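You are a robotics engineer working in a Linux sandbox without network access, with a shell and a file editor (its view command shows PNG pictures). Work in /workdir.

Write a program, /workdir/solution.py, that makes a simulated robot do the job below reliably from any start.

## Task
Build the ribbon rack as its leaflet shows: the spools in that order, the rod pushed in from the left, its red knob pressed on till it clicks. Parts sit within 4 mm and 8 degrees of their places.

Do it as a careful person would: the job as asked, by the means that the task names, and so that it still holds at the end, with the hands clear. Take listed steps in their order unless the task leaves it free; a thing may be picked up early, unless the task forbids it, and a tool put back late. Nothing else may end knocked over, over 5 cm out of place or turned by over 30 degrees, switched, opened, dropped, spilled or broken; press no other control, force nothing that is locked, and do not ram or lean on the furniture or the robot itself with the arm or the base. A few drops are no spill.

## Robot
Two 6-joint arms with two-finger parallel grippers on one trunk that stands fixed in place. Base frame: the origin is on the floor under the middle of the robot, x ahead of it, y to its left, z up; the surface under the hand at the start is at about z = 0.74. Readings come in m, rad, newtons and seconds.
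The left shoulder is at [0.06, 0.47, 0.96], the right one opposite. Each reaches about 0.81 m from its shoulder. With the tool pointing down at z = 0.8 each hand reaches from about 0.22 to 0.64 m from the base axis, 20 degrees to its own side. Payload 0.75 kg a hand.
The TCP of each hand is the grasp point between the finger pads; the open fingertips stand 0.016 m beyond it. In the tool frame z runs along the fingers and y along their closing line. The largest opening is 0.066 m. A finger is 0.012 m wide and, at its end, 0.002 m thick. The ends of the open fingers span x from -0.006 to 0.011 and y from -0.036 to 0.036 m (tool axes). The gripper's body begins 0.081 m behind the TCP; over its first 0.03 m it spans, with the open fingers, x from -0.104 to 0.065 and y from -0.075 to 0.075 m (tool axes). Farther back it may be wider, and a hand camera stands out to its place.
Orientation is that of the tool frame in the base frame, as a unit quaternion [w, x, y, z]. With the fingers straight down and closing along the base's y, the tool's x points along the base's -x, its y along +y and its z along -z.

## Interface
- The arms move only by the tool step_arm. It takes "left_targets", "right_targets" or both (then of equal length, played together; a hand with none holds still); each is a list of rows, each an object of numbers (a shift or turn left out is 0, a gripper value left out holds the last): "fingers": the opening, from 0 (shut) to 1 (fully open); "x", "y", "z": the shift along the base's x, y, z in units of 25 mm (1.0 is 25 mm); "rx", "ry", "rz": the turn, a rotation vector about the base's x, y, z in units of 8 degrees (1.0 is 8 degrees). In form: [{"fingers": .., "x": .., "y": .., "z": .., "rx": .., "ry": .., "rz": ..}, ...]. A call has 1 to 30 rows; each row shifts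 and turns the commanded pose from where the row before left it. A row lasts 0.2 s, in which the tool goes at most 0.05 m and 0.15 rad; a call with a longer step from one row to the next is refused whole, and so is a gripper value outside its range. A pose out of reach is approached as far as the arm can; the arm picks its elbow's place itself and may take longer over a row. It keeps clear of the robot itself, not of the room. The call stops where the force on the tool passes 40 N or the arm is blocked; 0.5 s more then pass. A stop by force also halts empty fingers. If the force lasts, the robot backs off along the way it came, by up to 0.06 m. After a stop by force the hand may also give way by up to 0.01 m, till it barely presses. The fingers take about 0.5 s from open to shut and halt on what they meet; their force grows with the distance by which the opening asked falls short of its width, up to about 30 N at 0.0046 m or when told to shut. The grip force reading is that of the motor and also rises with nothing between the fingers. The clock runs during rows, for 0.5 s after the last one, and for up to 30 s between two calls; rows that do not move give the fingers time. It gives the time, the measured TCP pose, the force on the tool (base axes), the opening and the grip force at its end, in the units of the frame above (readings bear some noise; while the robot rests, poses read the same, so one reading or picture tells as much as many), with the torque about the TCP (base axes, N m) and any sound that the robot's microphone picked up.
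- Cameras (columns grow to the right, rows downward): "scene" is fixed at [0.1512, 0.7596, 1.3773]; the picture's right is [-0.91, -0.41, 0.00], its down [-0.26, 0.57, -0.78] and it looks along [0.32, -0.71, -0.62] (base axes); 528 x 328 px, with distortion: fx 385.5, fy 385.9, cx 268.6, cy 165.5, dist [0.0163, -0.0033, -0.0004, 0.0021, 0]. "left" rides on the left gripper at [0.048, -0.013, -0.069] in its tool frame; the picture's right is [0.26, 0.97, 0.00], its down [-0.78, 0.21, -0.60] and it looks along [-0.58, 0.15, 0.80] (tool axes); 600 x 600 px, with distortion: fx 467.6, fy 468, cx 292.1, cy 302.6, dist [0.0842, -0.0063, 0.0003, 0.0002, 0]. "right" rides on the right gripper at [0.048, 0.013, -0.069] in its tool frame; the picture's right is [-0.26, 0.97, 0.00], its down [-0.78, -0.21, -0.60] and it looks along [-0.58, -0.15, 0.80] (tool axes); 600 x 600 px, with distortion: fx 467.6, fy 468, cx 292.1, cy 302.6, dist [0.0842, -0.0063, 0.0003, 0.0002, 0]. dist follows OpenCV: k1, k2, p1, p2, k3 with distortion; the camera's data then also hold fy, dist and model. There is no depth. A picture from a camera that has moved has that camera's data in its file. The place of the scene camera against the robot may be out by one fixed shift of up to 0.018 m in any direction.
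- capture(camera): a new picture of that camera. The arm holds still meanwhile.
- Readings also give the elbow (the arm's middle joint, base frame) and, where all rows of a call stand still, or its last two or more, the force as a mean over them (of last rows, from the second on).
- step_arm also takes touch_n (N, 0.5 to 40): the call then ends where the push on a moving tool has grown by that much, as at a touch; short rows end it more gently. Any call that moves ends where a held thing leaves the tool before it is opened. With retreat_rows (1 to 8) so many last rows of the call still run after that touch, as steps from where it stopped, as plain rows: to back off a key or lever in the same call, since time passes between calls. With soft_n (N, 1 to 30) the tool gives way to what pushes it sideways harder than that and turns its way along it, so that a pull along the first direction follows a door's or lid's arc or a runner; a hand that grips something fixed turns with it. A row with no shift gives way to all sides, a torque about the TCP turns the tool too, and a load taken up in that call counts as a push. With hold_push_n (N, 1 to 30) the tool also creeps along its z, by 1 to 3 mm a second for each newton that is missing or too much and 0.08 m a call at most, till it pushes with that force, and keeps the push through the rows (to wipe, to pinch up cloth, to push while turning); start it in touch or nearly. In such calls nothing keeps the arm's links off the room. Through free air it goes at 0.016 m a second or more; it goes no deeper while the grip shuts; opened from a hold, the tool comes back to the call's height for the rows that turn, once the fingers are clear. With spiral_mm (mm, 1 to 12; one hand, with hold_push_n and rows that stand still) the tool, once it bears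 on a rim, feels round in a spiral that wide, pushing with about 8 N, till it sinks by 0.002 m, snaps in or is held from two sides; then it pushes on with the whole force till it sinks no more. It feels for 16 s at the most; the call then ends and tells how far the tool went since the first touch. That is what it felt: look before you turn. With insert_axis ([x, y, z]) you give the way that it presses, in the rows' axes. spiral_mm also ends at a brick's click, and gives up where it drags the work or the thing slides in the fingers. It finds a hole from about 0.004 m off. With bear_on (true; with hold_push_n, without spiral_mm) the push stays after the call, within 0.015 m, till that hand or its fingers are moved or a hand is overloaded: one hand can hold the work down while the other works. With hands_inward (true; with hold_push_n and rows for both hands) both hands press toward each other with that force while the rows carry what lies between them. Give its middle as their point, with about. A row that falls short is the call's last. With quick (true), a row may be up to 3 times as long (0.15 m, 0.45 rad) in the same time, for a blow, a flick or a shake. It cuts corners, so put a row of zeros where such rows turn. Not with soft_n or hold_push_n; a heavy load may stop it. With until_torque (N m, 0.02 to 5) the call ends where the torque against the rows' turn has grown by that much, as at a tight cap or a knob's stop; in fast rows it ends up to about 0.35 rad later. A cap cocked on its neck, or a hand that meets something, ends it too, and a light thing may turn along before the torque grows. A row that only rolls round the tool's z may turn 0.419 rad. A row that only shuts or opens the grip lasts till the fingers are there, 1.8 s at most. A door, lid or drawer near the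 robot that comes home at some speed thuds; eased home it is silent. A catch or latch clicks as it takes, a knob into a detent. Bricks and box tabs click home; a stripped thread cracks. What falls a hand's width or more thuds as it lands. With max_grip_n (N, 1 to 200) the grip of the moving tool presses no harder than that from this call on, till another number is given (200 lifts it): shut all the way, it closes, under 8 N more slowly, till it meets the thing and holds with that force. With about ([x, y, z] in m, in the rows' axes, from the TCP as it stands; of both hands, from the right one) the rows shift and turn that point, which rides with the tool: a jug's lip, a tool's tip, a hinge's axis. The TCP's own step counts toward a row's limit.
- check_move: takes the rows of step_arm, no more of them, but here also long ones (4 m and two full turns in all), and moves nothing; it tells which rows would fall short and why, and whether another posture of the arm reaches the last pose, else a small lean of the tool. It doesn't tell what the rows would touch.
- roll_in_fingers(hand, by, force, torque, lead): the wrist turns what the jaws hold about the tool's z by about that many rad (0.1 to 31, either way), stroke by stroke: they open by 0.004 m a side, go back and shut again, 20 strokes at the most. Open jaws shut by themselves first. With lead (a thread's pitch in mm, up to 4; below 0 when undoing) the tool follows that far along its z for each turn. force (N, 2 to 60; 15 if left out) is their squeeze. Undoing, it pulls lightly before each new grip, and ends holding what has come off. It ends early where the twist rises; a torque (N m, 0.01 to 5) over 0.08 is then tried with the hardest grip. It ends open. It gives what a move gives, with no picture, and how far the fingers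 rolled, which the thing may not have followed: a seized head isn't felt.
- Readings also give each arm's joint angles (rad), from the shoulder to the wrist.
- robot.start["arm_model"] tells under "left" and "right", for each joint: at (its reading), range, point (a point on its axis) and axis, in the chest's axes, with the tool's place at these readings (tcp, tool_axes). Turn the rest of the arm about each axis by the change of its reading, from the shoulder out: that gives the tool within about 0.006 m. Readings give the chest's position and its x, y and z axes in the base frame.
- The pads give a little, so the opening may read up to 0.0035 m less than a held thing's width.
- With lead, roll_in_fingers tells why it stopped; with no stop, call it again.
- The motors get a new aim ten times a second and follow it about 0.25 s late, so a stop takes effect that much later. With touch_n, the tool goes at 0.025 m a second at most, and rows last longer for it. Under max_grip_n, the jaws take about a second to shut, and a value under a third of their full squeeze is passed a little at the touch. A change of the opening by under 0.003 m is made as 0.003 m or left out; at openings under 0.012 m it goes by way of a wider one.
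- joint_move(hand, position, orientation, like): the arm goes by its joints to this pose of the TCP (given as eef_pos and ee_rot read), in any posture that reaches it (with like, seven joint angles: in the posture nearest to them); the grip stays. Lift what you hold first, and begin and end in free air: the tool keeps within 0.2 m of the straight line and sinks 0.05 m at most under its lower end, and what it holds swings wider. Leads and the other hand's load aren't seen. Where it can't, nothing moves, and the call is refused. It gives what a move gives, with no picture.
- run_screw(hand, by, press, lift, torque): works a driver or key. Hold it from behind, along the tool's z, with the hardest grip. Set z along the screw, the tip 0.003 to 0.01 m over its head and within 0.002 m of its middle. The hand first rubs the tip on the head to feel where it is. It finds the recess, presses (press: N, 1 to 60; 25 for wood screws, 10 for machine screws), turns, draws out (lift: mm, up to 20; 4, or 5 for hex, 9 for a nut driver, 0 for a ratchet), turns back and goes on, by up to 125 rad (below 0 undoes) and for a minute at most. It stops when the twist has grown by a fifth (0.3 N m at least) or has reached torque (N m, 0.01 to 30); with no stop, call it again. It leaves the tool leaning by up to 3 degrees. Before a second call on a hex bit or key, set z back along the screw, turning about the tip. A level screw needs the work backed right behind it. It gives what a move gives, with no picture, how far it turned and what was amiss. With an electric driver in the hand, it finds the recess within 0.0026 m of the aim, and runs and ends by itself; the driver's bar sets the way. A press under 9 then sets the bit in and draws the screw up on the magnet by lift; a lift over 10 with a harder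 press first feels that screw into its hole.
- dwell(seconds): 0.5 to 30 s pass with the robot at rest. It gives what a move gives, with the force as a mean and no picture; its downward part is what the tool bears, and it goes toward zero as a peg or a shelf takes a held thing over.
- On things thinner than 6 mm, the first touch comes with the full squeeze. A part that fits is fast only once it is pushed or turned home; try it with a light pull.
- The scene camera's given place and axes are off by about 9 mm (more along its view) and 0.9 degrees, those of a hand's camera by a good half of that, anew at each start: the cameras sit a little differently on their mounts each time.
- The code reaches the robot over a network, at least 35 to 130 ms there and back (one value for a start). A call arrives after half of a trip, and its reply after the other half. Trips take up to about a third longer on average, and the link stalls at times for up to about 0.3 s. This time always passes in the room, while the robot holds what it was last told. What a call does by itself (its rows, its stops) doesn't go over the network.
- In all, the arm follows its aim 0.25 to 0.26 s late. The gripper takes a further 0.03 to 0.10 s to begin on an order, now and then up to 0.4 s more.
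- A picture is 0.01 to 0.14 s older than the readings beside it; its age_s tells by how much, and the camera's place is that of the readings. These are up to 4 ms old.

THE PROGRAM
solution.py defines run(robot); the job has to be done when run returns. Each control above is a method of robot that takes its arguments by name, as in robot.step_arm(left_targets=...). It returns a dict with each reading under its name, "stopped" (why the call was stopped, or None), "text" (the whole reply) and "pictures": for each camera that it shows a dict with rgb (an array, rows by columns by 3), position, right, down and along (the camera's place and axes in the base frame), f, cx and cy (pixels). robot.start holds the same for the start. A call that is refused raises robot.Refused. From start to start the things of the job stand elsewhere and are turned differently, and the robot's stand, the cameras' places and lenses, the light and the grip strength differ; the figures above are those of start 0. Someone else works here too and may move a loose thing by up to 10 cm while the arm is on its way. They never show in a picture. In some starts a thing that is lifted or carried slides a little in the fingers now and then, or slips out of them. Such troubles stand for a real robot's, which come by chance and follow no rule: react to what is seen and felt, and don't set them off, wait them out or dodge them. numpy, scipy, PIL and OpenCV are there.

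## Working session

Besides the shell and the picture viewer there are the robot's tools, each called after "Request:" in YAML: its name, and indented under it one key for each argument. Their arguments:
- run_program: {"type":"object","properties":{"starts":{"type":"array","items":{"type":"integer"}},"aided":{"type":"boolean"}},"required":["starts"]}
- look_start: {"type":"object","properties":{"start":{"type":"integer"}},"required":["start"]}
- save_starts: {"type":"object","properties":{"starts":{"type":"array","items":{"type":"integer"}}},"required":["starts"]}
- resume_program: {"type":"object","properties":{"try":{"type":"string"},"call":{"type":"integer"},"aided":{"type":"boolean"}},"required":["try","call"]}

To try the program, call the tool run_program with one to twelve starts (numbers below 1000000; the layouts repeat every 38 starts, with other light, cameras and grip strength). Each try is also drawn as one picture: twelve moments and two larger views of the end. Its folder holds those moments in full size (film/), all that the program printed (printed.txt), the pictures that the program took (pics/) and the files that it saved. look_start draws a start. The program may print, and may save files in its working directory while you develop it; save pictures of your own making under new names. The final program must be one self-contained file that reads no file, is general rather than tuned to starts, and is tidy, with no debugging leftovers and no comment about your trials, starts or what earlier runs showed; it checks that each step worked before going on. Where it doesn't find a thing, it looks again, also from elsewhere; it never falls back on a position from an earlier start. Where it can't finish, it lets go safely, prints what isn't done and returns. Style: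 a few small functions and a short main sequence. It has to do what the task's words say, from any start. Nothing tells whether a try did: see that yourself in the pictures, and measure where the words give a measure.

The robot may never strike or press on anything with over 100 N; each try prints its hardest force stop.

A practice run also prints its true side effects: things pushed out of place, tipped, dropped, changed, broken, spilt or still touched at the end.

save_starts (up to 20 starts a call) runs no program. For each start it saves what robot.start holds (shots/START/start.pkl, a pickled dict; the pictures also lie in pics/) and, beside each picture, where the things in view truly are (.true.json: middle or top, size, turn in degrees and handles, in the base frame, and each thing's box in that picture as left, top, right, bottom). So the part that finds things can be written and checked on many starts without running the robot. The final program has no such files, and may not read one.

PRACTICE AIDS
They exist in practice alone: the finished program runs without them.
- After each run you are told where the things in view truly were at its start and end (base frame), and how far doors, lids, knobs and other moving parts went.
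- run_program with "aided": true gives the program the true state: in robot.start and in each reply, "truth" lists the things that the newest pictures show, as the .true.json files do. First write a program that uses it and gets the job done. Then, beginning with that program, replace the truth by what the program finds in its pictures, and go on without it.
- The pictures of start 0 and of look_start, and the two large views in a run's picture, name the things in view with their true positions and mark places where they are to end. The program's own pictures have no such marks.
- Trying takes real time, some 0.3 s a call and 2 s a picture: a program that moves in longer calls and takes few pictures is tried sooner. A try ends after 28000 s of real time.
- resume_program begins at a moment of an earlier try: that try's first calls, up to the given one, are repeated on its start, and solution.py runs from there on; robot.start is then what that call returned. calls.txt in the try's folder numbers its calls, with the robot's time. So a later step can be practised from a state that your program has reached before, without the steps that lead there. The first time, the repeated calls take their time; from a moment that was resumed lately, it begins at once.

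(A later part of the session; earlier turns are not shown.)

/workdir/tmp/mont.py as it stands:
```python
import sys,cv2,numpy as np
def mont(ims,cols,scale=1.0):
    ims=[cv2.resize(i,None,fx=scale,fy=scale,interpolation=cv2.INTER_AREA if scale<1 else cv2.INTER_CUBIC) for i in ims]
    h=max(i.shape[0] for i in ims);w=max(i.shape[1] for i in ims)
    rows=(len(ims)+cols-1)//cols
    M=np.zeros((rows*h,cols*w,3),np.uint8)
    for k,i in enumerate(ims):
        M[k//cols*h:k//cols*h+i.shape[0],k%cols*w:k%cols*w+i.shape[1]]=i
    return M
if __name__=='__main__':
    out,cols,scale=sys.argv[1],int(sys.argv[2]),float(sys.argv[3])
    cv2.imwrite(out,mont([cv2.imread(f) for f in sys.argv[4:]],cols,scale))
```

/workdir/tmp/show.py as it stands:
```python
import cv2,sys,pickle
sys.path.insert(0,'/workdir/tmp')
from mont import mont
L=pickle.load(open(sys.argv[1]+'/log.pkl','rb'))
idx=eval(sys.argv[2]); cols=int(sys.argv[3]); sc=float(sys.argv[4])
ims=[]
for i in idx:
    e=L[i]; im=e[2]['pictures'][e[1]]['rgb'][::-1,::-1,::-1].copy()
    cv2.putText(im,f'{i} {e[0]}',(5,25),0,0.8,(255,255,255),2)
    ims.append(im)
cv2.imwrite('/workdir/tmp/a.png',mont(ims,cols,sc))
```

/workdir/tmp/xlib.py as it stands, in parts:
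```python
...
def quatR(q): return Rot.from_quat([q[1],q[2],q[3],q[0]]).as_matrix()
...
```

View /workdir/tmp/a.png

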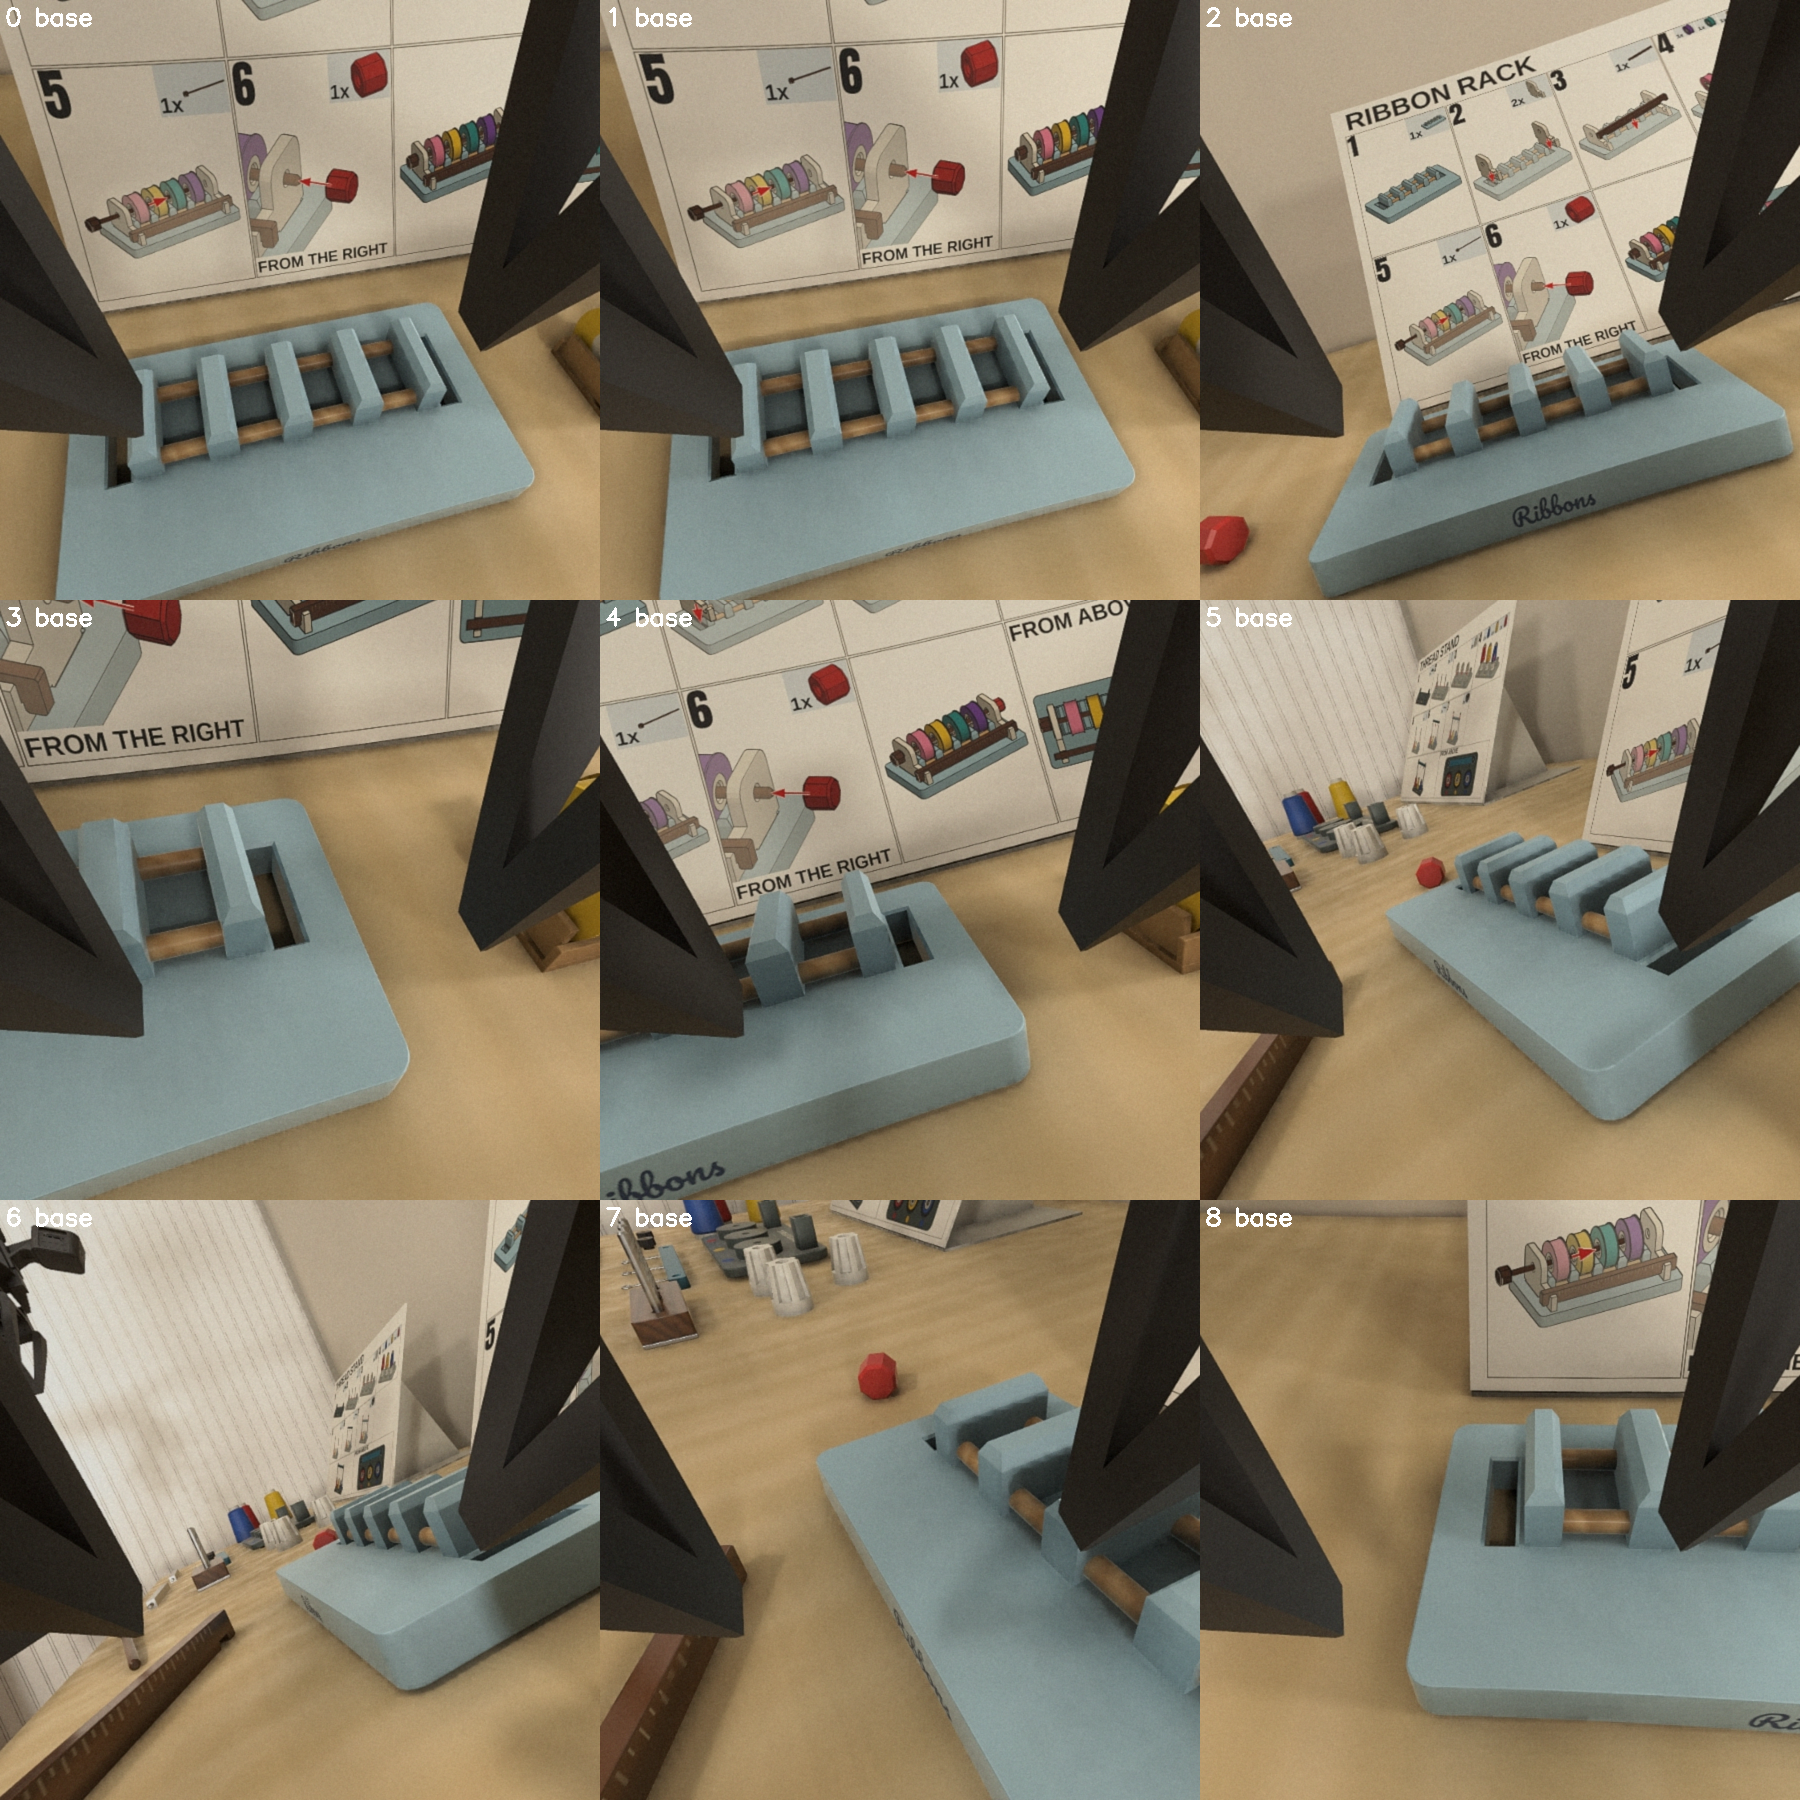

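```bash
cd /workdir; python tmp/show.py runs/005_start1 "[9,10,11,12,15,16,19,20,21,22,24,25]" 4 0.8
```

```text
(no output)
```

View /workdir/tmp/a.png

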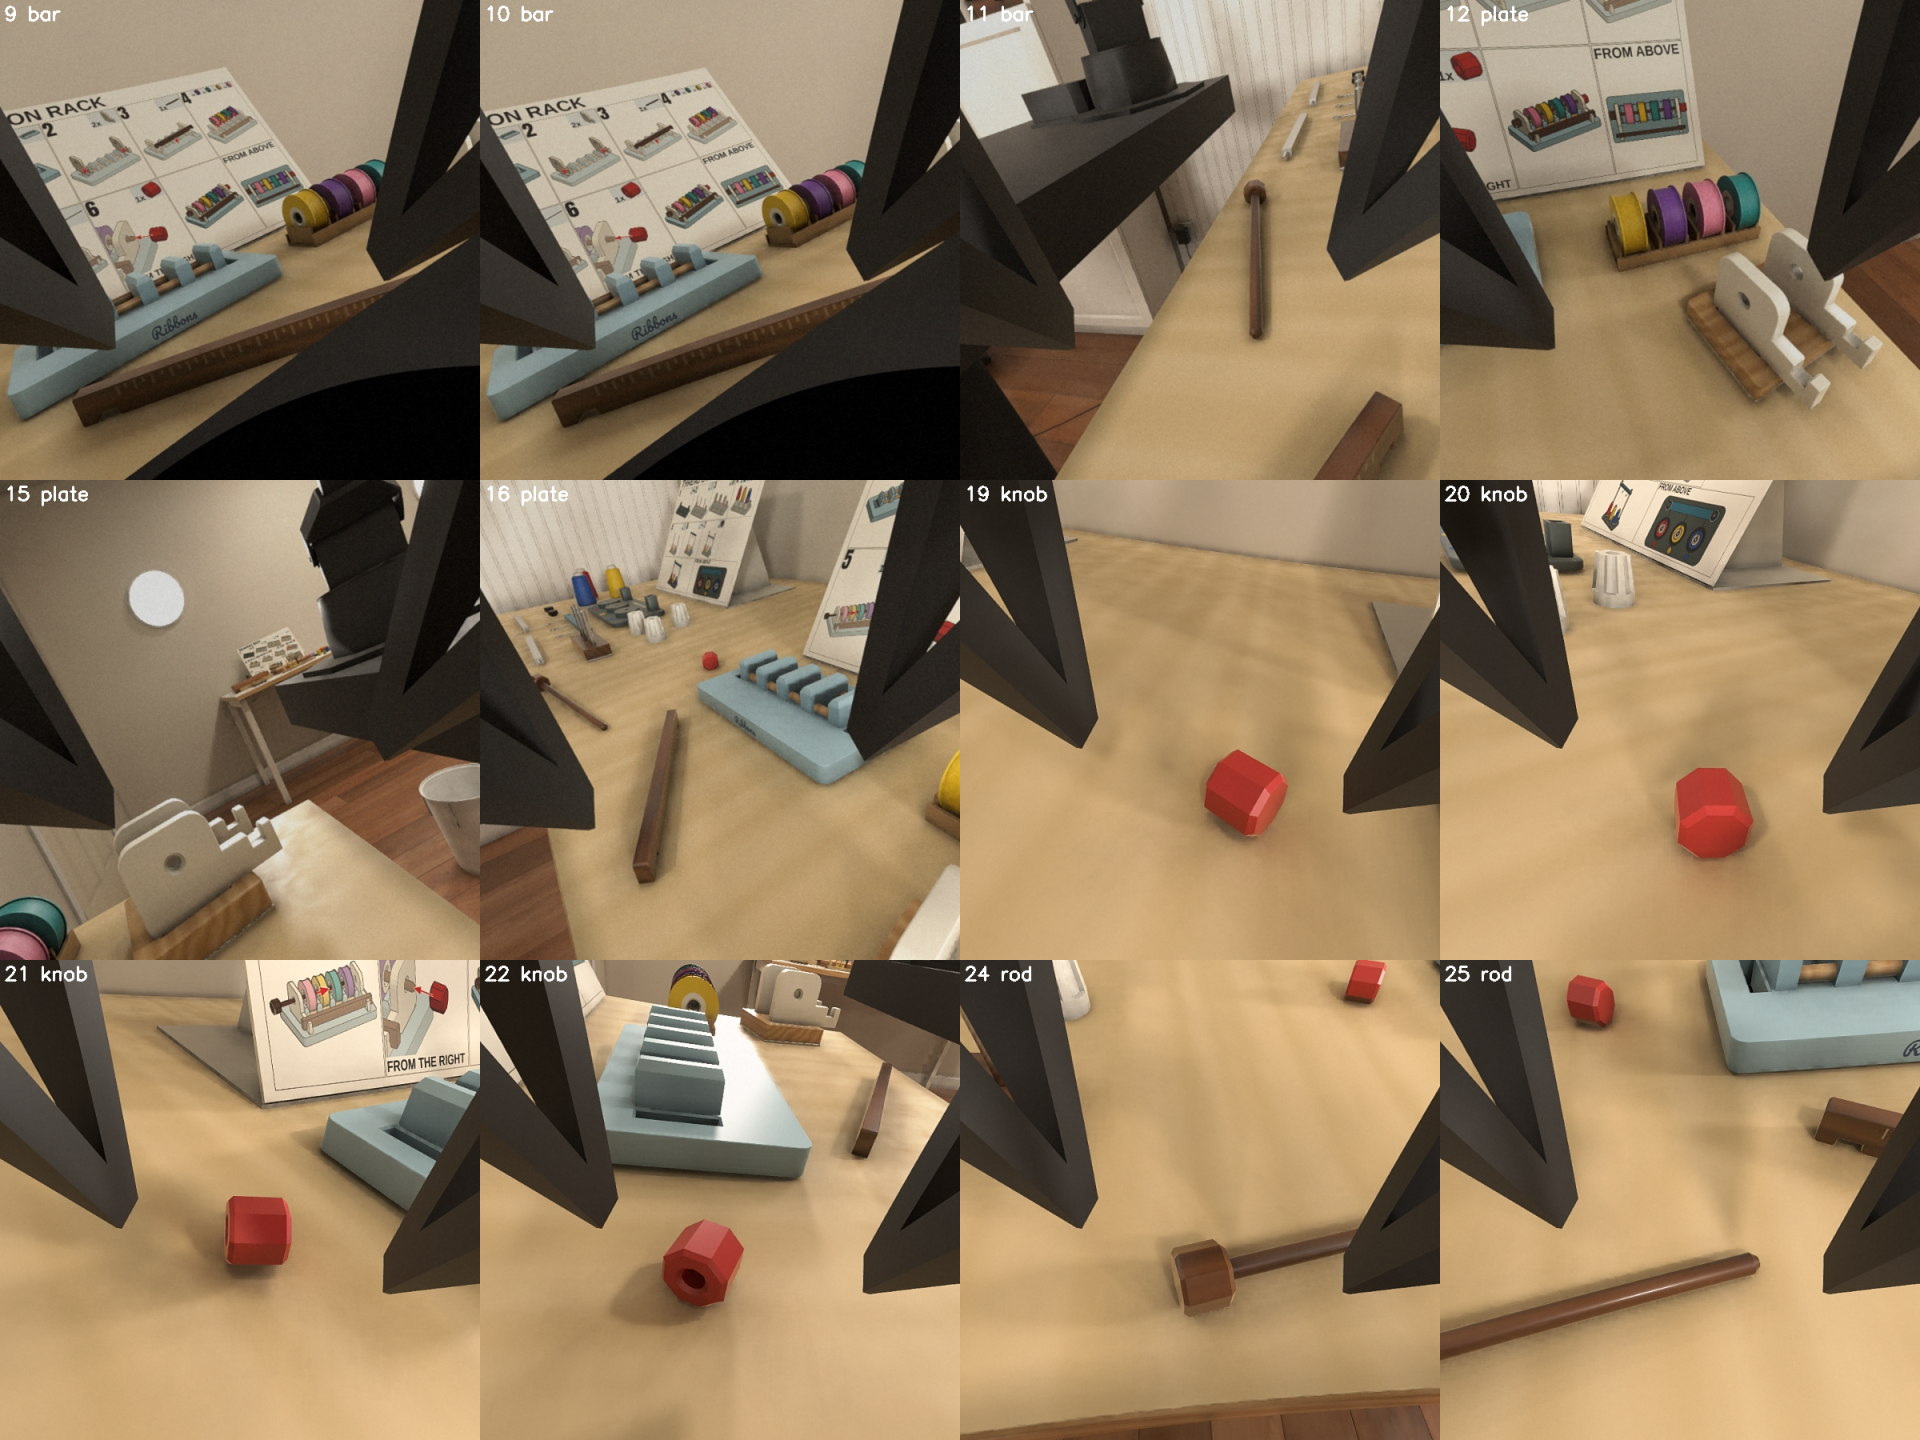

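```bash
cd /workdir; cat > tmp/kin.py <<'E'
import numpy as np
from scipy.spatial.transform import Rotation as Rot
J=[0,1,3,4,5,6]
def rotv(w): return Rot.from_rotvec(w).as_matrix()
class Kin:
    def __init__(s,start,h):
        m=start['arm_model'][h]; c=np.array(start['chest position'])
        s.at=np.array(m['at'])[J]; s.range=np.array(m['range'])[J]
        s.pt=np.array(m['point'])[J]+c; s.ax=np.array(m['axis'])[J]; s.ax/=np.linalg.norm(s.ax,axis=1)[:,None]
        s.T0=np.eye(4); s.T0[:3,3]=np.array(m['tcp'])+c; s.T0[:3,:3]=Rot.from_matrix(np.array(m['tool_axes']).T).as_matrix()
    def fk(s,q,jac=False):
        T=np.eye(4); ax=[];pt=[]
        for a,p,d in zip(s.ax,s.pt,q-s.at):
            ax.append(T[:3,:3]@a); pt.append(T[:3,:3]@p+T[:3,3])
            M=np.eye(4); M[:3,:3]=rotv(a*d); M[:3,3]=p-M[:3,:3]@p; T=T@M
        T=T@s.T0
        if not jac: return T
        ax=np.array(ax); pt=np.array(pt)
        return T,np.r_[np.cross(ax,T[:3,3]-pt).T,ax.T],pt,ax
    def ik(s,T,q):
        q=np.array(q,float)
        for _ in range(60):
            A,Jm,_,_=s.fk(q,True)
            e=np.r_[T[:3,3]-A[:3,3],Rot.from_matrix(T[:3,:3]@A[:3,:3].T).as_rotvec()]
            if np.abs(e).max()<1e-6: break
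            d=Jm.T@np.linalg.solve(Jm@Jm.T+1e-5*np.eye(6),e)
            q=np.clip(q+d*min(1,0.3/np.abs(d).max()),*s.range.T)
        return q,np.abs(e).max()
E
python - <<'E'
import sys,pickle,numpy as np
sys.path.insert(0,'tmp')
from kin import *; from xlib import quatR
np.set_printoptions(precision=4,suppress=True,linewidth=200)
st=pickle.load(open('shots/1/start.pkl','rb'))
L=pickle.load(open('runs/005_start1/log.pkl','rb'))
for e in L[::2]:
    h=e[1]; r=e[3]; k=Kin(st,h)
    q=np.array(r[h+'_joint angles'])[J]
    T,Jm,pt,ax=k.fk(q,True)
    print(h,q,(T[:3,3]-r[h+'_eef_pos'])*1e3,np.degrees(Rot.from_matrix(T[:3,:3]@quatR(r[h+'_ee_rot']).T).as_rotvec()),np.linalg.norm(pt[4]-pt[1]))
    p=e[2]['pictures'][h]
    print('    cam in tool',T[:3,:3].T@(p['position']-T[:3,3]),T[:3,:3].T@p['along'],T[:3,:3].T@p['right'])
print(L[1][3]['text'])
print(L[10][3]['text'])
for s in range(6):
    st=pickle.load(open(f'shots/{s}/start.pkl','rb'))
    for h in ('left','right'):
        k=Kin(st,h); p=st['pictures'][h];T=k.T0
        print(s,h,k.pt[1],T[:3,:3].T@(p['position']-T[:3,3]),T[:3,:3].T@p['along'],p['f'],p['cx'],p['cy'],p['dist'],p['rgb'].shape)
E
```

```text
right [ 0.848  0.89   0.599 -0.005  1.665  0.841] [0.0841 0.1325 0.1968] [-0.0408 -0.0164 -0.0113] 0.5936332269824793
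    cam in tool [ 0.0473  0.0132 -0.0699] [-0.5775 -0.1532  0.8018] [-0.2568  0.9664 -0.0003]
right [ 1.187  0.394  1.922 -1.091  0.656  1.997] [0.2194 0.2124 0.4825] [-0.0001 -0.0022 -0.0135] 0.39395029977558266
    cam in tool [ 0.0476  0.0122 -0.0692] [-0.5808 -0.1496  0.8002] [-0.2518  0.9678 -0.0019]
right [ 0.874  0.471  1.843 -0.613  0.546  1.412] [0.8233 0.2019 0.3493] [ 0.0518 -0.1054 -0.0312] 0.41179567807725137
    cam in tool [ 0.0481  0.0121 -0.0695] [-0.5804 -0.1499  0.8004] [-0.251   0.968  -0.0007]
right [ 0.223  0.621  1.939  1.389  1.002 -2.19 ] [0.4386 0.1014 0.2581] [ 0.0374 -0.1418 -0.1224] 0.3899483042052871
    cam in tool [ 0.0479  0.0128 -0.0691] [-0.5788 -0.1494  0.8017] [-0.2553  0.9668 -0.0043]
right [ 0.929  1.141  0.461 -0.047  1.426  0.635] [-0.7159  0.2811 -0.0641] [-0.0645 -0.0247 -0.0223] 0.6005873922467477
    cam in tool [ 0.0467  0.0127 -0.0702] [-0.5782 -0.155   0.8011] [-0.2586  0.966   0.0004]
right [ 1.484  0.651  1.599 -0.801  1.185  2.363] [-0.0827 -0.4633 -0.5044] [-0.0115  0.1163  0.0166] 0.4628300957410332
    cam in tool [ 0.0472  0.0134 -0.0704] [-0.5771 -0.1514  0.8026] [-0.2568  0.9665 -0.0025]
right [ 0.939  0.042  1.99  -0.171  1.115  1.166] [ 0.0868  0.1448 -0.1022] [-0.037  -0.066  -0.0719] 0.3780243273887729
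    cam in tool [ 0.048   0.0123 -0.07  ] [-0.5768 -0.1516  0.8026] [-0.2564  0.9666 -0.0016]
right [ 1.18   0.293  1.773 -0.419  1.361  2.374] [ 0.0946  0.1351 -0.043 ] [ 0.0576 -0.0002  0.1402] 0.4270851775523373
    cam in tool [ 0.0475  0.0132 -0.0693] [-0.5782 -0.1549  0.801 ] [-0.2592  0.9658 -0.0003]
right [ 0.443 -0.113  2.354  0.607  0.693 -1.204] [ 0.0169 -0.0325 -0.6621] [-0.0463  0.0662 -0.0288] 0.28605749297455046
    cam in tool [ 0.0469  0.013  -0.0699] [-0.5793 -0.1516  0.8009] [-0.2544  0.9671 -0.001 ]
right [ 0.948  1.216  0.291 -0.522  2.063  2.356] [0.136  0.2684 0.5217] [ 0.0082 -0.0394  0.0281] 0.6052237779806966
    cam in tool [ 0.0451  0.0144 -0.0745] [-0.5675 -0.1535  0.809 ] [-0.2659  0.964  -0.0035]
left [ 0.826  0.888  1.096 -0.386  1.204  1.744] [-0.3479 -0.0668 -0.019 ] [-0.0051 -0.0344  0.0823] 0.5455233140216134
    cam in tool [ 0.0477 -0.0132 -0.07  ] [-0.5746  0.1553  0.8036] [0.2614 0.9652 0.0004]
left [ 0.508  0.85   1.169  0.394  1.141 -1.576] [-0.1494 -0.3496  0.2137] [ 0.0137  0.0582 -0.0544] 0.5355320974202846
    cam in tool [ 0.0479 -0.0133 -0.0692] [-0.5763  0.1524  0.8028] [0.2559 0.9667 0.0003]
left [0.777 0.199 2.274 0.021 0.653 0.415] [-0.1611 -0.1844 -0.087 ] [ 0.044   0.081  -0.0496] 0.3071927361112241
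    cam in tool [ 0.0484 -0.0125 -0.0692] [-0.5788  0.1525  0.8011] [0.2563 0.9666 0.0011]
clock: 6.1
left_eef_pos: [0.2996, 0.2981, 1.0548]
left_ee_rot: [-0.01, 0.003, 1.0, 0.007]
left_force: [4.3, -4.2, 2.2]
left_ft_torque: [0.02, 0.03, 0.12]
left_opening: 0.066
left_grasp_force: 0.0
left_joint angles: [0.623, -0.197, 0.0, 1.806, 0.0, 1.557, 0.616]
left_elbow: [0.06, 0.4699, 1.266]
right_eef_pos: [0.4423, -0.043, 0.9285]
right_ee_rot: [-0.021, -0.014, 1.0, -0.008]
right_force: [-5.6, -5.7, -0.2]
right_ft_torque: [-0.02, -0.05, -0.08]
right_opening: 0.066
right_grasp_force: 0.0
right_joint angles: [0.834, 1.045, 0.0, 0.293, 0.021, 1.843, 0.81]
right_elbow: [0.2539, -0.256, 1.059]
right hand out of reach, approached as far as the arm can: row 1 (row 1: the arm is stretched; short by 0.007 m and 0.052 rad)
right joints allow a turn about the tool's z of: [2.094, -3.84]
chest position: [0.0001, 0.0, 0.96]
chest axes: [[1.0, 0.0, 0.0], [0.0, 1.0, 0.0], [0.0, 0.0, 1.0]]
clock: 23.7
left_eef_pos: [0.2987, 0.2993, 1.0545]
left_ee_rot: [-0.01, 0.003, 1.0, 0.007]
left_force: [2.0, -2.0, -0.7]
left_ft_torque: [0.05, -0.02, 0.1]
left_opening: 0.066
left_grasp_force: 0.1
left_joint angles: [0.621, -0.201, 0.0, 1.81, 0.0, 1.555, 0.614]
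left_elbow: [0.059, 0.471, 1.2659]
right_eef_pos: [0.2308, -0.0425, 0.8272]
right_ee_rot: [0.363, 0.209, 0.908, -0.01]
right_force: [2.9, 2.2, -0.4]
right_ft_torque: [0.0, 0.16, 0.09]
right_opening: 0.0658
right_grasp_force: 0.1
right_joint angles: [1.484, 0.651, 0.0, 1.599, -0.801, 1.185, 2.363]
right_elbow: [0.0801, -0.2419, 1.163]
right hand out of reach, approached as far as the arm can: row 1 (row 1: the arm would meet the robot's body; short by 0.026 m and 0.07 rad)
right joints allow a turn about the tool's z of: [0.0, -0.524]
chest position: [0.0001, 0.0, 0.96]
chest axes: [[1.0, 0.0, 0.0], [0.0, 1.0, 0.0], [0.0, 0.0, 1.0]]
0 left [0.0601 0.47   0.96  ] [ 0.048  -0.0118 -0.0694] [-0.5757  0.1534  0.8031] 467.6 292.1 302.6 [ 0.0842 -0.0063  0.0003  0.0002  0.    ] (600, 600, 3)
0 right [ 0.0601 -0.47    0.96  ] [ 0.0475  0.0123 -0.0702] [-0.5753 -0.1522  0.8037] 467.6 292.1 302.6 [ 0.0842 -0.0063  0.0003  0.0002  0.    ] (600, 600, 3)
1 left [0.0601 0.47   0.96  ] [ 0.0485 -0.0128 -0.0695] [-0.5772  0.1532  0.8021] 467.6 292.1 302.6 [ 0.0842 -0.0063  0.0003  0.0002  0.    ] (600, 600, 3)
1 right [ 0.0601 -0.47    0.96  ] [ 0.0476  0.0128 -0.0701] [-0.5776 -0.1524  0.8021] 467.6 292.1 302.6 [ 0.0842 -0.0063  0.0003  0.0002  0.    ] (600, 600, 3)
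2 left [0.0601 0.4701 0.9601] [ 0.0481 -0.0136 -0.0689] [-0.5754  0.1528  0.8035] 467.6 292.1 302.6 [ 0.0842 -0.0063  0.0003  0.0002  0.    ] (600, 600, 3)
2 right [ 0.0601 -0.4699  0.9601] [ 0.0482  0.0129 -0.0702] [-0.576  -0.153   0.8031] 467.6 292.1 302.6 [ 0.0842 -0.0063  0.0003  0.0002  0.    ] (600, 600, 3)
3 left [0.0599 0.47   0.9599] [ 0.0477 -0.0119 -0.0697] [-0.5755  0.1536  0.8033] 467.6 292.1 302.6 [ 0.0842 -0.0063  0.0003  0.0002  0.    ] (600, 600, 3)
3 right [ 0.0599 -0.47    0.9599] [ 0.0474  0.0125 -0.0702] [-0.5761 -0.152   0.8032] 467.6 292.1 302.6 [ 0.0842 -0.0063  0.0003  0.0002  0.    ] (600, 600, 3)
4 left [0.06   0.4701 0.9601] [ 0.048  -0.0123 -0.0695] [-0.5759  0.1527  0.8031] 467.6 292.1 302.6 [ 0.0842 -0.0063  0.0003  0.0002  0.    ] (600, 600, 3)
4 right [ 0.06   -0.4699  0.9601] [ 0.0476  0.0126 -0.0701] [-0.5755 -0.1525  0.8034] 467.6 292.1 302.6 [ 0.0842 -0.0063  0.0003  0.0002  0.    ] (600, 600, 3)
5 left [0.06   0.47   0.9598] [ 0.0479 -0.012  -0.0695] [-0.5766  0.1524  0.8026] 467.6 292.1 302.6 [ 0.0842 -0.0063  0.0003  0.0002  0.    ] (600, 600, 3)
5 right [ 0.06   -0.47    0.9598] [ 0.0477  0.0123 -0.0703] [-0.5764 -0.153   0.8026] 467.6 292.1 302.6 [ 0.0842 -0.0063  0.0003  0.0002  0.    ] (600, 600, 3)
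```

```bash
cd /workdir; cat tmp/kin.py > tmp/xlib2.py; cat >> tmp/xlib2.py <<'E'
import pickle,time
DOWN=np.array([[-1.,0,0],[0,1,0],[0,0,-1]])
def quatR(q): return Rot.from_quat([q[1],q[2],q[3],q[0]]).as_matrix()
def rz(d): return Rot.from_euler('z',d,degrees=True).as_matrix()
def ry(d): return Rot.from_euler('y',d,degrees=True).as_matrix()
def rx(d): return Rot.from_euler('x',d,degrees=True).as_matrix()
def mk(p,R):
    T=np.eye(4);T[:3,:3]=R;T[:3,3]=p;return T
CAMP={'left':np.array([0.048,-0.013,-0.069]),'right':np.array([0.048,0.013,-0.069])}
class X:
    def __init__(s,robot):
        s.r=robot; s.last=robot.start; s.log=[]; s.moves=[]
        s.kin={h:Kin(robot.start,h) for h in ('left','right')}
        s.cmd={h:s.pose(h) for h in ('left','right')}
    def pose(s,h): return np.array(s.last[h+'_eef_pos']),quatR(s.last[h+'_ee_rot'])
    def q(s,h): return np.array(s.last[h+'_joint angles'])[J]
    def ok(s,h,p,R):
        w=np.array(p)-0.2*R[:,2]
        return np.linalg.norm(w-s.kin[h].pt[1])<0.598
    def go(s,h,p,R=None,fingers=None,step=0.03,extra=0,verbose=True,**kw):
        p0,R0=s.cmd[h]; p=np.array(p,float)
        R=R0 if R is None else R
        if not s.ok(h,p,R): print('UNREACHABLE',h,p); return None
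        d=p-p0; w=Rot.from_matrix(R@R0.T).as_rotvec()
        n=int(max(1,np.ceil(np.linalg.norm(d)/step),np.ceil(np.linalg.norm(w)/0.13)))
        w0=p0-0.2*R0[:,2]; w1=p-0.2*R[:,2]
        P=np.array([w0+(w1-w0)*k/n+0.2*(rotv(w*k/n)@R0)[:,2] for k in range(n+1)])
        rows=[dict(zip('x y z rx ry rz'.split(),[float(v) for v in np.r_[dd/0.025,w/n/np.radians(8)]])) for dd in np.diff(P,axis=0)]
        if fingers is not None: rows[0]['fingers']=fingers
        rows=rows+[{}]*extra
        q0=s.q(h)
        for i in range(0,len(rows),30):
            t=time.time()
            s.last=s.r.step_arm(**{h+'_targets':rows[i:i+30]},**kw)
        s.cmd[h]=(p,R)
        q,Q=s.pose(h)
        bad='out of reach' in s.last['text'] or s.last['stopped']
        if bad:
            print([l for l in s.last['text'].split('\n') if 'reach' in l or 'stop' in l]); s.cmd[h]=(q,Q)
        s.moves.append(dict(h=h,p=p,R=R,q0=q0,r={k:v for k,v in s.last.items() if k!='pictures'},bad=bad))
        if verbose: print(h,'cmd',np.round(p,4),'err mm',np.round((q-p)*1e3,1),'rot',np.round(np.degrees(Rot.from_matrix(Q@R.T).as_rotvec()),2),'F',s.last[h+'_force'],'op',s.last[h+'_opening'],s.last['clock'])
        return s.last
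    def cap(s,c,tag=''):
        r=s.r.capture(camera=c)
        s.log.append((tag,c,r,{k:v for k,v in s.last.items() if k!='pictures'}))
        return r
    def save(s):
        pickle.dump(s.log,open('log.pkl','wb')); pickle.dump(s.moves,open('moves.pkl','wb')); pickle.dump(s.r.start,open('start.pkl','wb'))
def look(x,h,target,dist,yaw=0,pitch=0,roll=0,tag='',zmin=0.835,ang=24):
    R=rz(yaw)@ry(-pitch)@rx(roll)@DOWN
    sg=1 if h=='left' else -1
    d=np.array([-np.sin(np.radians(ang)),sg*0.10,np.cos(np.radians(ang))]); d/=np.linalg.norm(d)
    p=np.array(target)-R@(CAMP[h]+dist*d)
    while p[2]<zmin:
        dist+=0.005; p=np.array(target)-R@(CAMP[h]+dist*d)
    if x.go(h,p,R): x.cap(h,tag)
E
cat tmp/xlib2.py - > solution.py <<'E'
def run(robot):
    x=X(robot)
    x.go('left',[0.3,0.35,1.05])
    B=np.array([0.393,-0.055,0.765])
    x.go('right',[0.35,-0.2,1.0])
    for kw in (dict(dist=0.30),dict(dist=0.28,pitch=-20),dict(dist=0.24,pitch=20,yaw=15),dict(dist=0.22,pitch=0,yaw=45),dict(dist=0.22,pitch=10,yaw=90),dict(dist=0.22,pitch=0,yaw=-30,roll=-15),dict(dist=0.22,pitch=0,yaw=0,roll=25)):
        look(x,'right',B,tag='base',**kw)
    for kw in (dict(pitch=-20),dict(pitch=10,yaw=10),dict(pitch=20,yaw=80),dict(pitch=-15,yaw=85)):
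        look(x,'right',B+[0.015,-0.08,0],0.14,tag='base',zmin=0.81,**kw)
    look(x,'right',B+[0.015,0,0],0.14,tag='base',zmin=0.81)
    S=np.array([0.317,-0.319,0.78])
    x.go('right',[0.35,-0.2,0.92],DOWN)
    for kw in (dict(yaw=10),dict(yaw=10,pitch=-22),dict(yaw=-35,pitch=10),dict(yaw=-80,pitch=25),dict(yaw=0,pitch=0,roll=20),dict(yaw=60,pitch=10),dict(yaw=95,pitch=30),dict(yaw=140,pitch=10)):
        look(x,'right',S,0.18,tag='plate',zmin=0.845,**kw)
    x.go('right',[0.35,-0.25,0.92],rz(50)@DOWN)
    P=np.array([0.455,-0.254,0.77])
    for kw in (dict(yaw=5),dict(yaw=5,pitch=-20),dict(yaw=80,pitch=20),dict(yaw=-50,pitch=15)):
        look(x,'right',P,0.17,tag='spool',zmin=0.84,**kw)
    # small steps
    x.go('right',[0.38,-0.12,0.86],ry(-15)@DOWN)
    p=x.cmd['right'][0].copy()
    for a in range(3):
        for d in [2]*5+[-2]*10+[2]*5:
            p=p.copy(); p[a]+=d*0.001
            x.go('right',p)
    x.go('right',[0.35,-0.35,1.0],DOWN)
    x.go('left',[0.35,0.1,0.95],DOWN)
    for kw in (dict(dist=0.28,pitch=10,yaw=-40),dict(dist=0.24,pitch=20,yaw=-90),dict(dist=0.24,pitch=0,yaw=-10,roll=-30),dict(dist=0.2,pitch=35,yaw=-80)):
        look(x,'left',B,tag='base',**kw)
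    x.go('left',[0.35,0.2,0.95],DOWN)
    x.save()
E
```

```text
(no output)
```

Request:
run_program:
  starts: [8]
  aided: true

```text
start 8: the program ran to its end; ended at 123 s after 120 calls; force stops 0; side effects: none; picture: runs/006_start8/film.png
truly, at the start (base frame, m): end plate middle [0.296, -0.297, 0.779], turned -83.0 degrees; end plate middle [0.302, -0.345, 0.779], turned -83.0 degrees; measuring bar middle [0.267, -0.145, 0.749], turned -68.0 degrees; ribbon spool middle [0.457, -0.272, 0.771], turned -172.0 degrees; ribbon spool middle [0.447, -0.2, 0.771], turned -172.0 degrees; ribbon spool middle [0.463, -0.307, 0.771], turned -172.0 degrees; ribbon spool middle [0.452, -0.236, 0.771], turned -172.0 degrees; ribbon rod middle [0.222, 0.138, 0.748], turned 102.0 degrees; rod knob middle [0.412, 0.145, 0.751], turned 125.0 degrees; ribbon rack base middle [0.393, -0.055, 0.762], turned -90.0 degrees; slotted holder middle [0.317, -0.319, 0.75], turned -83.0 degrees; card reel holder middle [0.455, -0.254, 0.751], turned -82.0 degrees; spool pin middle [0.285, 0.34, 0.781], turned 0.0 degrees; cone holder middle [0.395, 0.335, 0.76], turned 0.0 degrees; ribbon rack leaflet middle [0.679, -0.031, 0.873], turned -86.0 degrees; spool pin middle [0.285, 0.38, 0.781], turned 0.0 degrees
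truly, at the end (base frame, m): end plate middle [0.296, -0.297, 0.779], turned -83.0 degrees; end plate middle [0.302, -0.345, 0.779], turned -83.0 degrees; measuring bar middle [0.267, -0.145, 0.749], turned -68.0 degrees; ribbon spool middle [0.457, -0.272, 0.771], turned -172.0 degrees; ribbon spool middle [0.447, -0.2, 0.771], turned -172.0 degrees; ribbon spool middle [0.463, -0.307, 0.771], turned -172.0 degrees; ribbon spool middle [0.452, -0.236, 0.771], turned -172.0 degrees; ribbon rod middle [0.222, 0.138, 0.748], turned 102.0 degrees; rod knob middle [0.412, 0.145, 0.751], turned 125.0 degrees; cone holder middle [0.395, 0.335, 0.76], turned 0.0 degrees; slotted holder middle [0.317, -0.319, 0.75], turned -83.0 degrees; spool pin middle [0.285, 0.38, 0.781], turned 0.0 degrees; pin holder middle [0.285, 0.38, 0.751], turned -90.0 degrees; spool pin middle [0.285, 0.42, 0.781], turned 0.0 degrees; card reel holder middle [0.455, -0.254, 0.751], turned -82.0 degrees; cone holder middle [0.39, 0.415, 0.76], turned 0.0 degrees
38  -0.12   0.868] err mm [-1.5 -6.4 -5.8] rot [-1.11  0.3  -0.38] F [-2.5, -2.6, -1.1] op 0.0661 95.0
right cmd [ 0.38  -0.12   0.866] err mm [-1.1 -5.2 -3.5] rot [-0.77  0.05 -0.33] F [-0.3, -0.6, 0.0] op 0.0661 95.7
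right cmd [ 0.38  -0.12   0.864] err mm [-0.2 -4.1 -1.2] rot [-0.44 -0.17 -0.17] F [1.4, 1.7, 0.0] op 0.0661 96.5
right cmd [ 0.38  -0.12   0.862] err mm [ 0.4 -2.9  0.7] rot [-0.34 -0.29 -0.04] F [1.3, 0.6, 1.5] op 0.0661 97.3
right cmd [ 0.38 -0.12  0.86] err mm [ 0.9 -2.5  2.8] rot [-0.11 -0.51 -0.01] F [2.0, 1.3, 3.4] op 0.0661 98.0
right cmd [ 0.38  -0.12   0.858] err mm [ 1.1 -1.9  4.1] rot [ 0.11 -0.63  0.01] F [1.7, 1.3, 3.1] op 0.0661 98.8
right cmd [ 0.38  -0.12   0.856] err mm [ 1.1 -1.9  3.9] rot [-0.01 -0.63  0.11] F [1.2, -0.3, 3.1] op 0.0661 99.6
right cmd [ 0.38  -0.12   0.854] err mm [ 1.1 -1.7  4.3] rot [-0.01 -0.63  0.11] F [1.0, 1.0, 3.1] op 0.0661 100.3
right cmd [ 0.38  -0.12   0.852] err mm [ 0.7 -2.2  4.2] rot [-0.01 -0.63  0.11] F [1.5, 1.1, 3.1] op 0.0661 101.1
right cmd [ 0.38 -0.12  0.85] err mm [ 0.7 -2.   4.6] rot [ 0.11 -0.63  0.01] F [0.2, 1.1, 2.9] op 0.0661 101.8
right cmd [ 0.38  -0.12   0.852] err mm [ 0.4 -2.6  1.5] rot [-0.24 -0.51  0.08] F [0.3, -0.9, 1.5] op 0.0661 102.6
right cmd [ 0.38  -0.12   0.854] err mm [ 0.  -3.8 -0.8] rot [-0.34 -0.29 -0.04] F [-0.1, -1.2, -0.1] op 0.0661 103.4
right cmd [ 0.38  -0.12   0.856] err mm [-0.4 -4.3 -2.9] rot [-0.57 -0.17 -0.07] F [0.2, 0.4, 0.1] op 0.0661 104.2
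right cmd [ 0.38  -0.12   0.858] err mm [-1.1 -4.9 -5.1] rot [-0.78 -0.06 -0.22] F [-0.8, -0.2, -0.6] op 0.0661 104.9
right cmd [ 0.38 -0.12  0.86] err mm [-1.7 -5.6 -7. ] rot [-1.01  0.07 -0.25] F [-1.1, -0.8, -2.9] op 0.0661 105.7
right cmd [ 0.35 -0.35  1.  ] err mm [-0.9 -0.7 -3.6] rot [-0.34  0.8   0.  ] F [-0.2, 1.4, -2.4] op 0.0661 108.2
left cmd [0.35 0.1  0.95] err mm [0.3 3.3 2.3] rot [-0.34  0.11 -0.23] F [-5.3, 7.2, -1.4] op 0.0661 110.8
left cmd [ 0.3095 -0.0043  0.9364] err mm [-1.5  4.1 -1.1] rot [0.24 1.14 0.32] F [-4.5, 8.7, -1.0] op 0.0661 112.6
left cmd [0.3821 0.0422 0.8884] err mm [-0.2  0.4  3.1] rot [-0.04  1.65  0.04] F [1.1, -2.1, 2.5] op 0.0661 114.6
left cmd [0.3559 0.0177 0.8996] err mm [ 1.3  3.  -7.7] rot [0.53 0.6  0.45] F [7.9, -6.7, -2.2] op 0.0661 117.5
left cmd [0.3703 0.0341 0.8385] err mm [-2.1 -1.   5.3] rot [-0.48  1.48 -0.87] F [0.2, -0.2, 3.2] op 0.0661 120.2
left cmd [0.35 0.2  0.95] err mm [-3.6 -0.8 -4.2] rot [ 0.34  0.8  -0.57] F [0.7, 0.4, -4.2] op 0.0661 123.2
```

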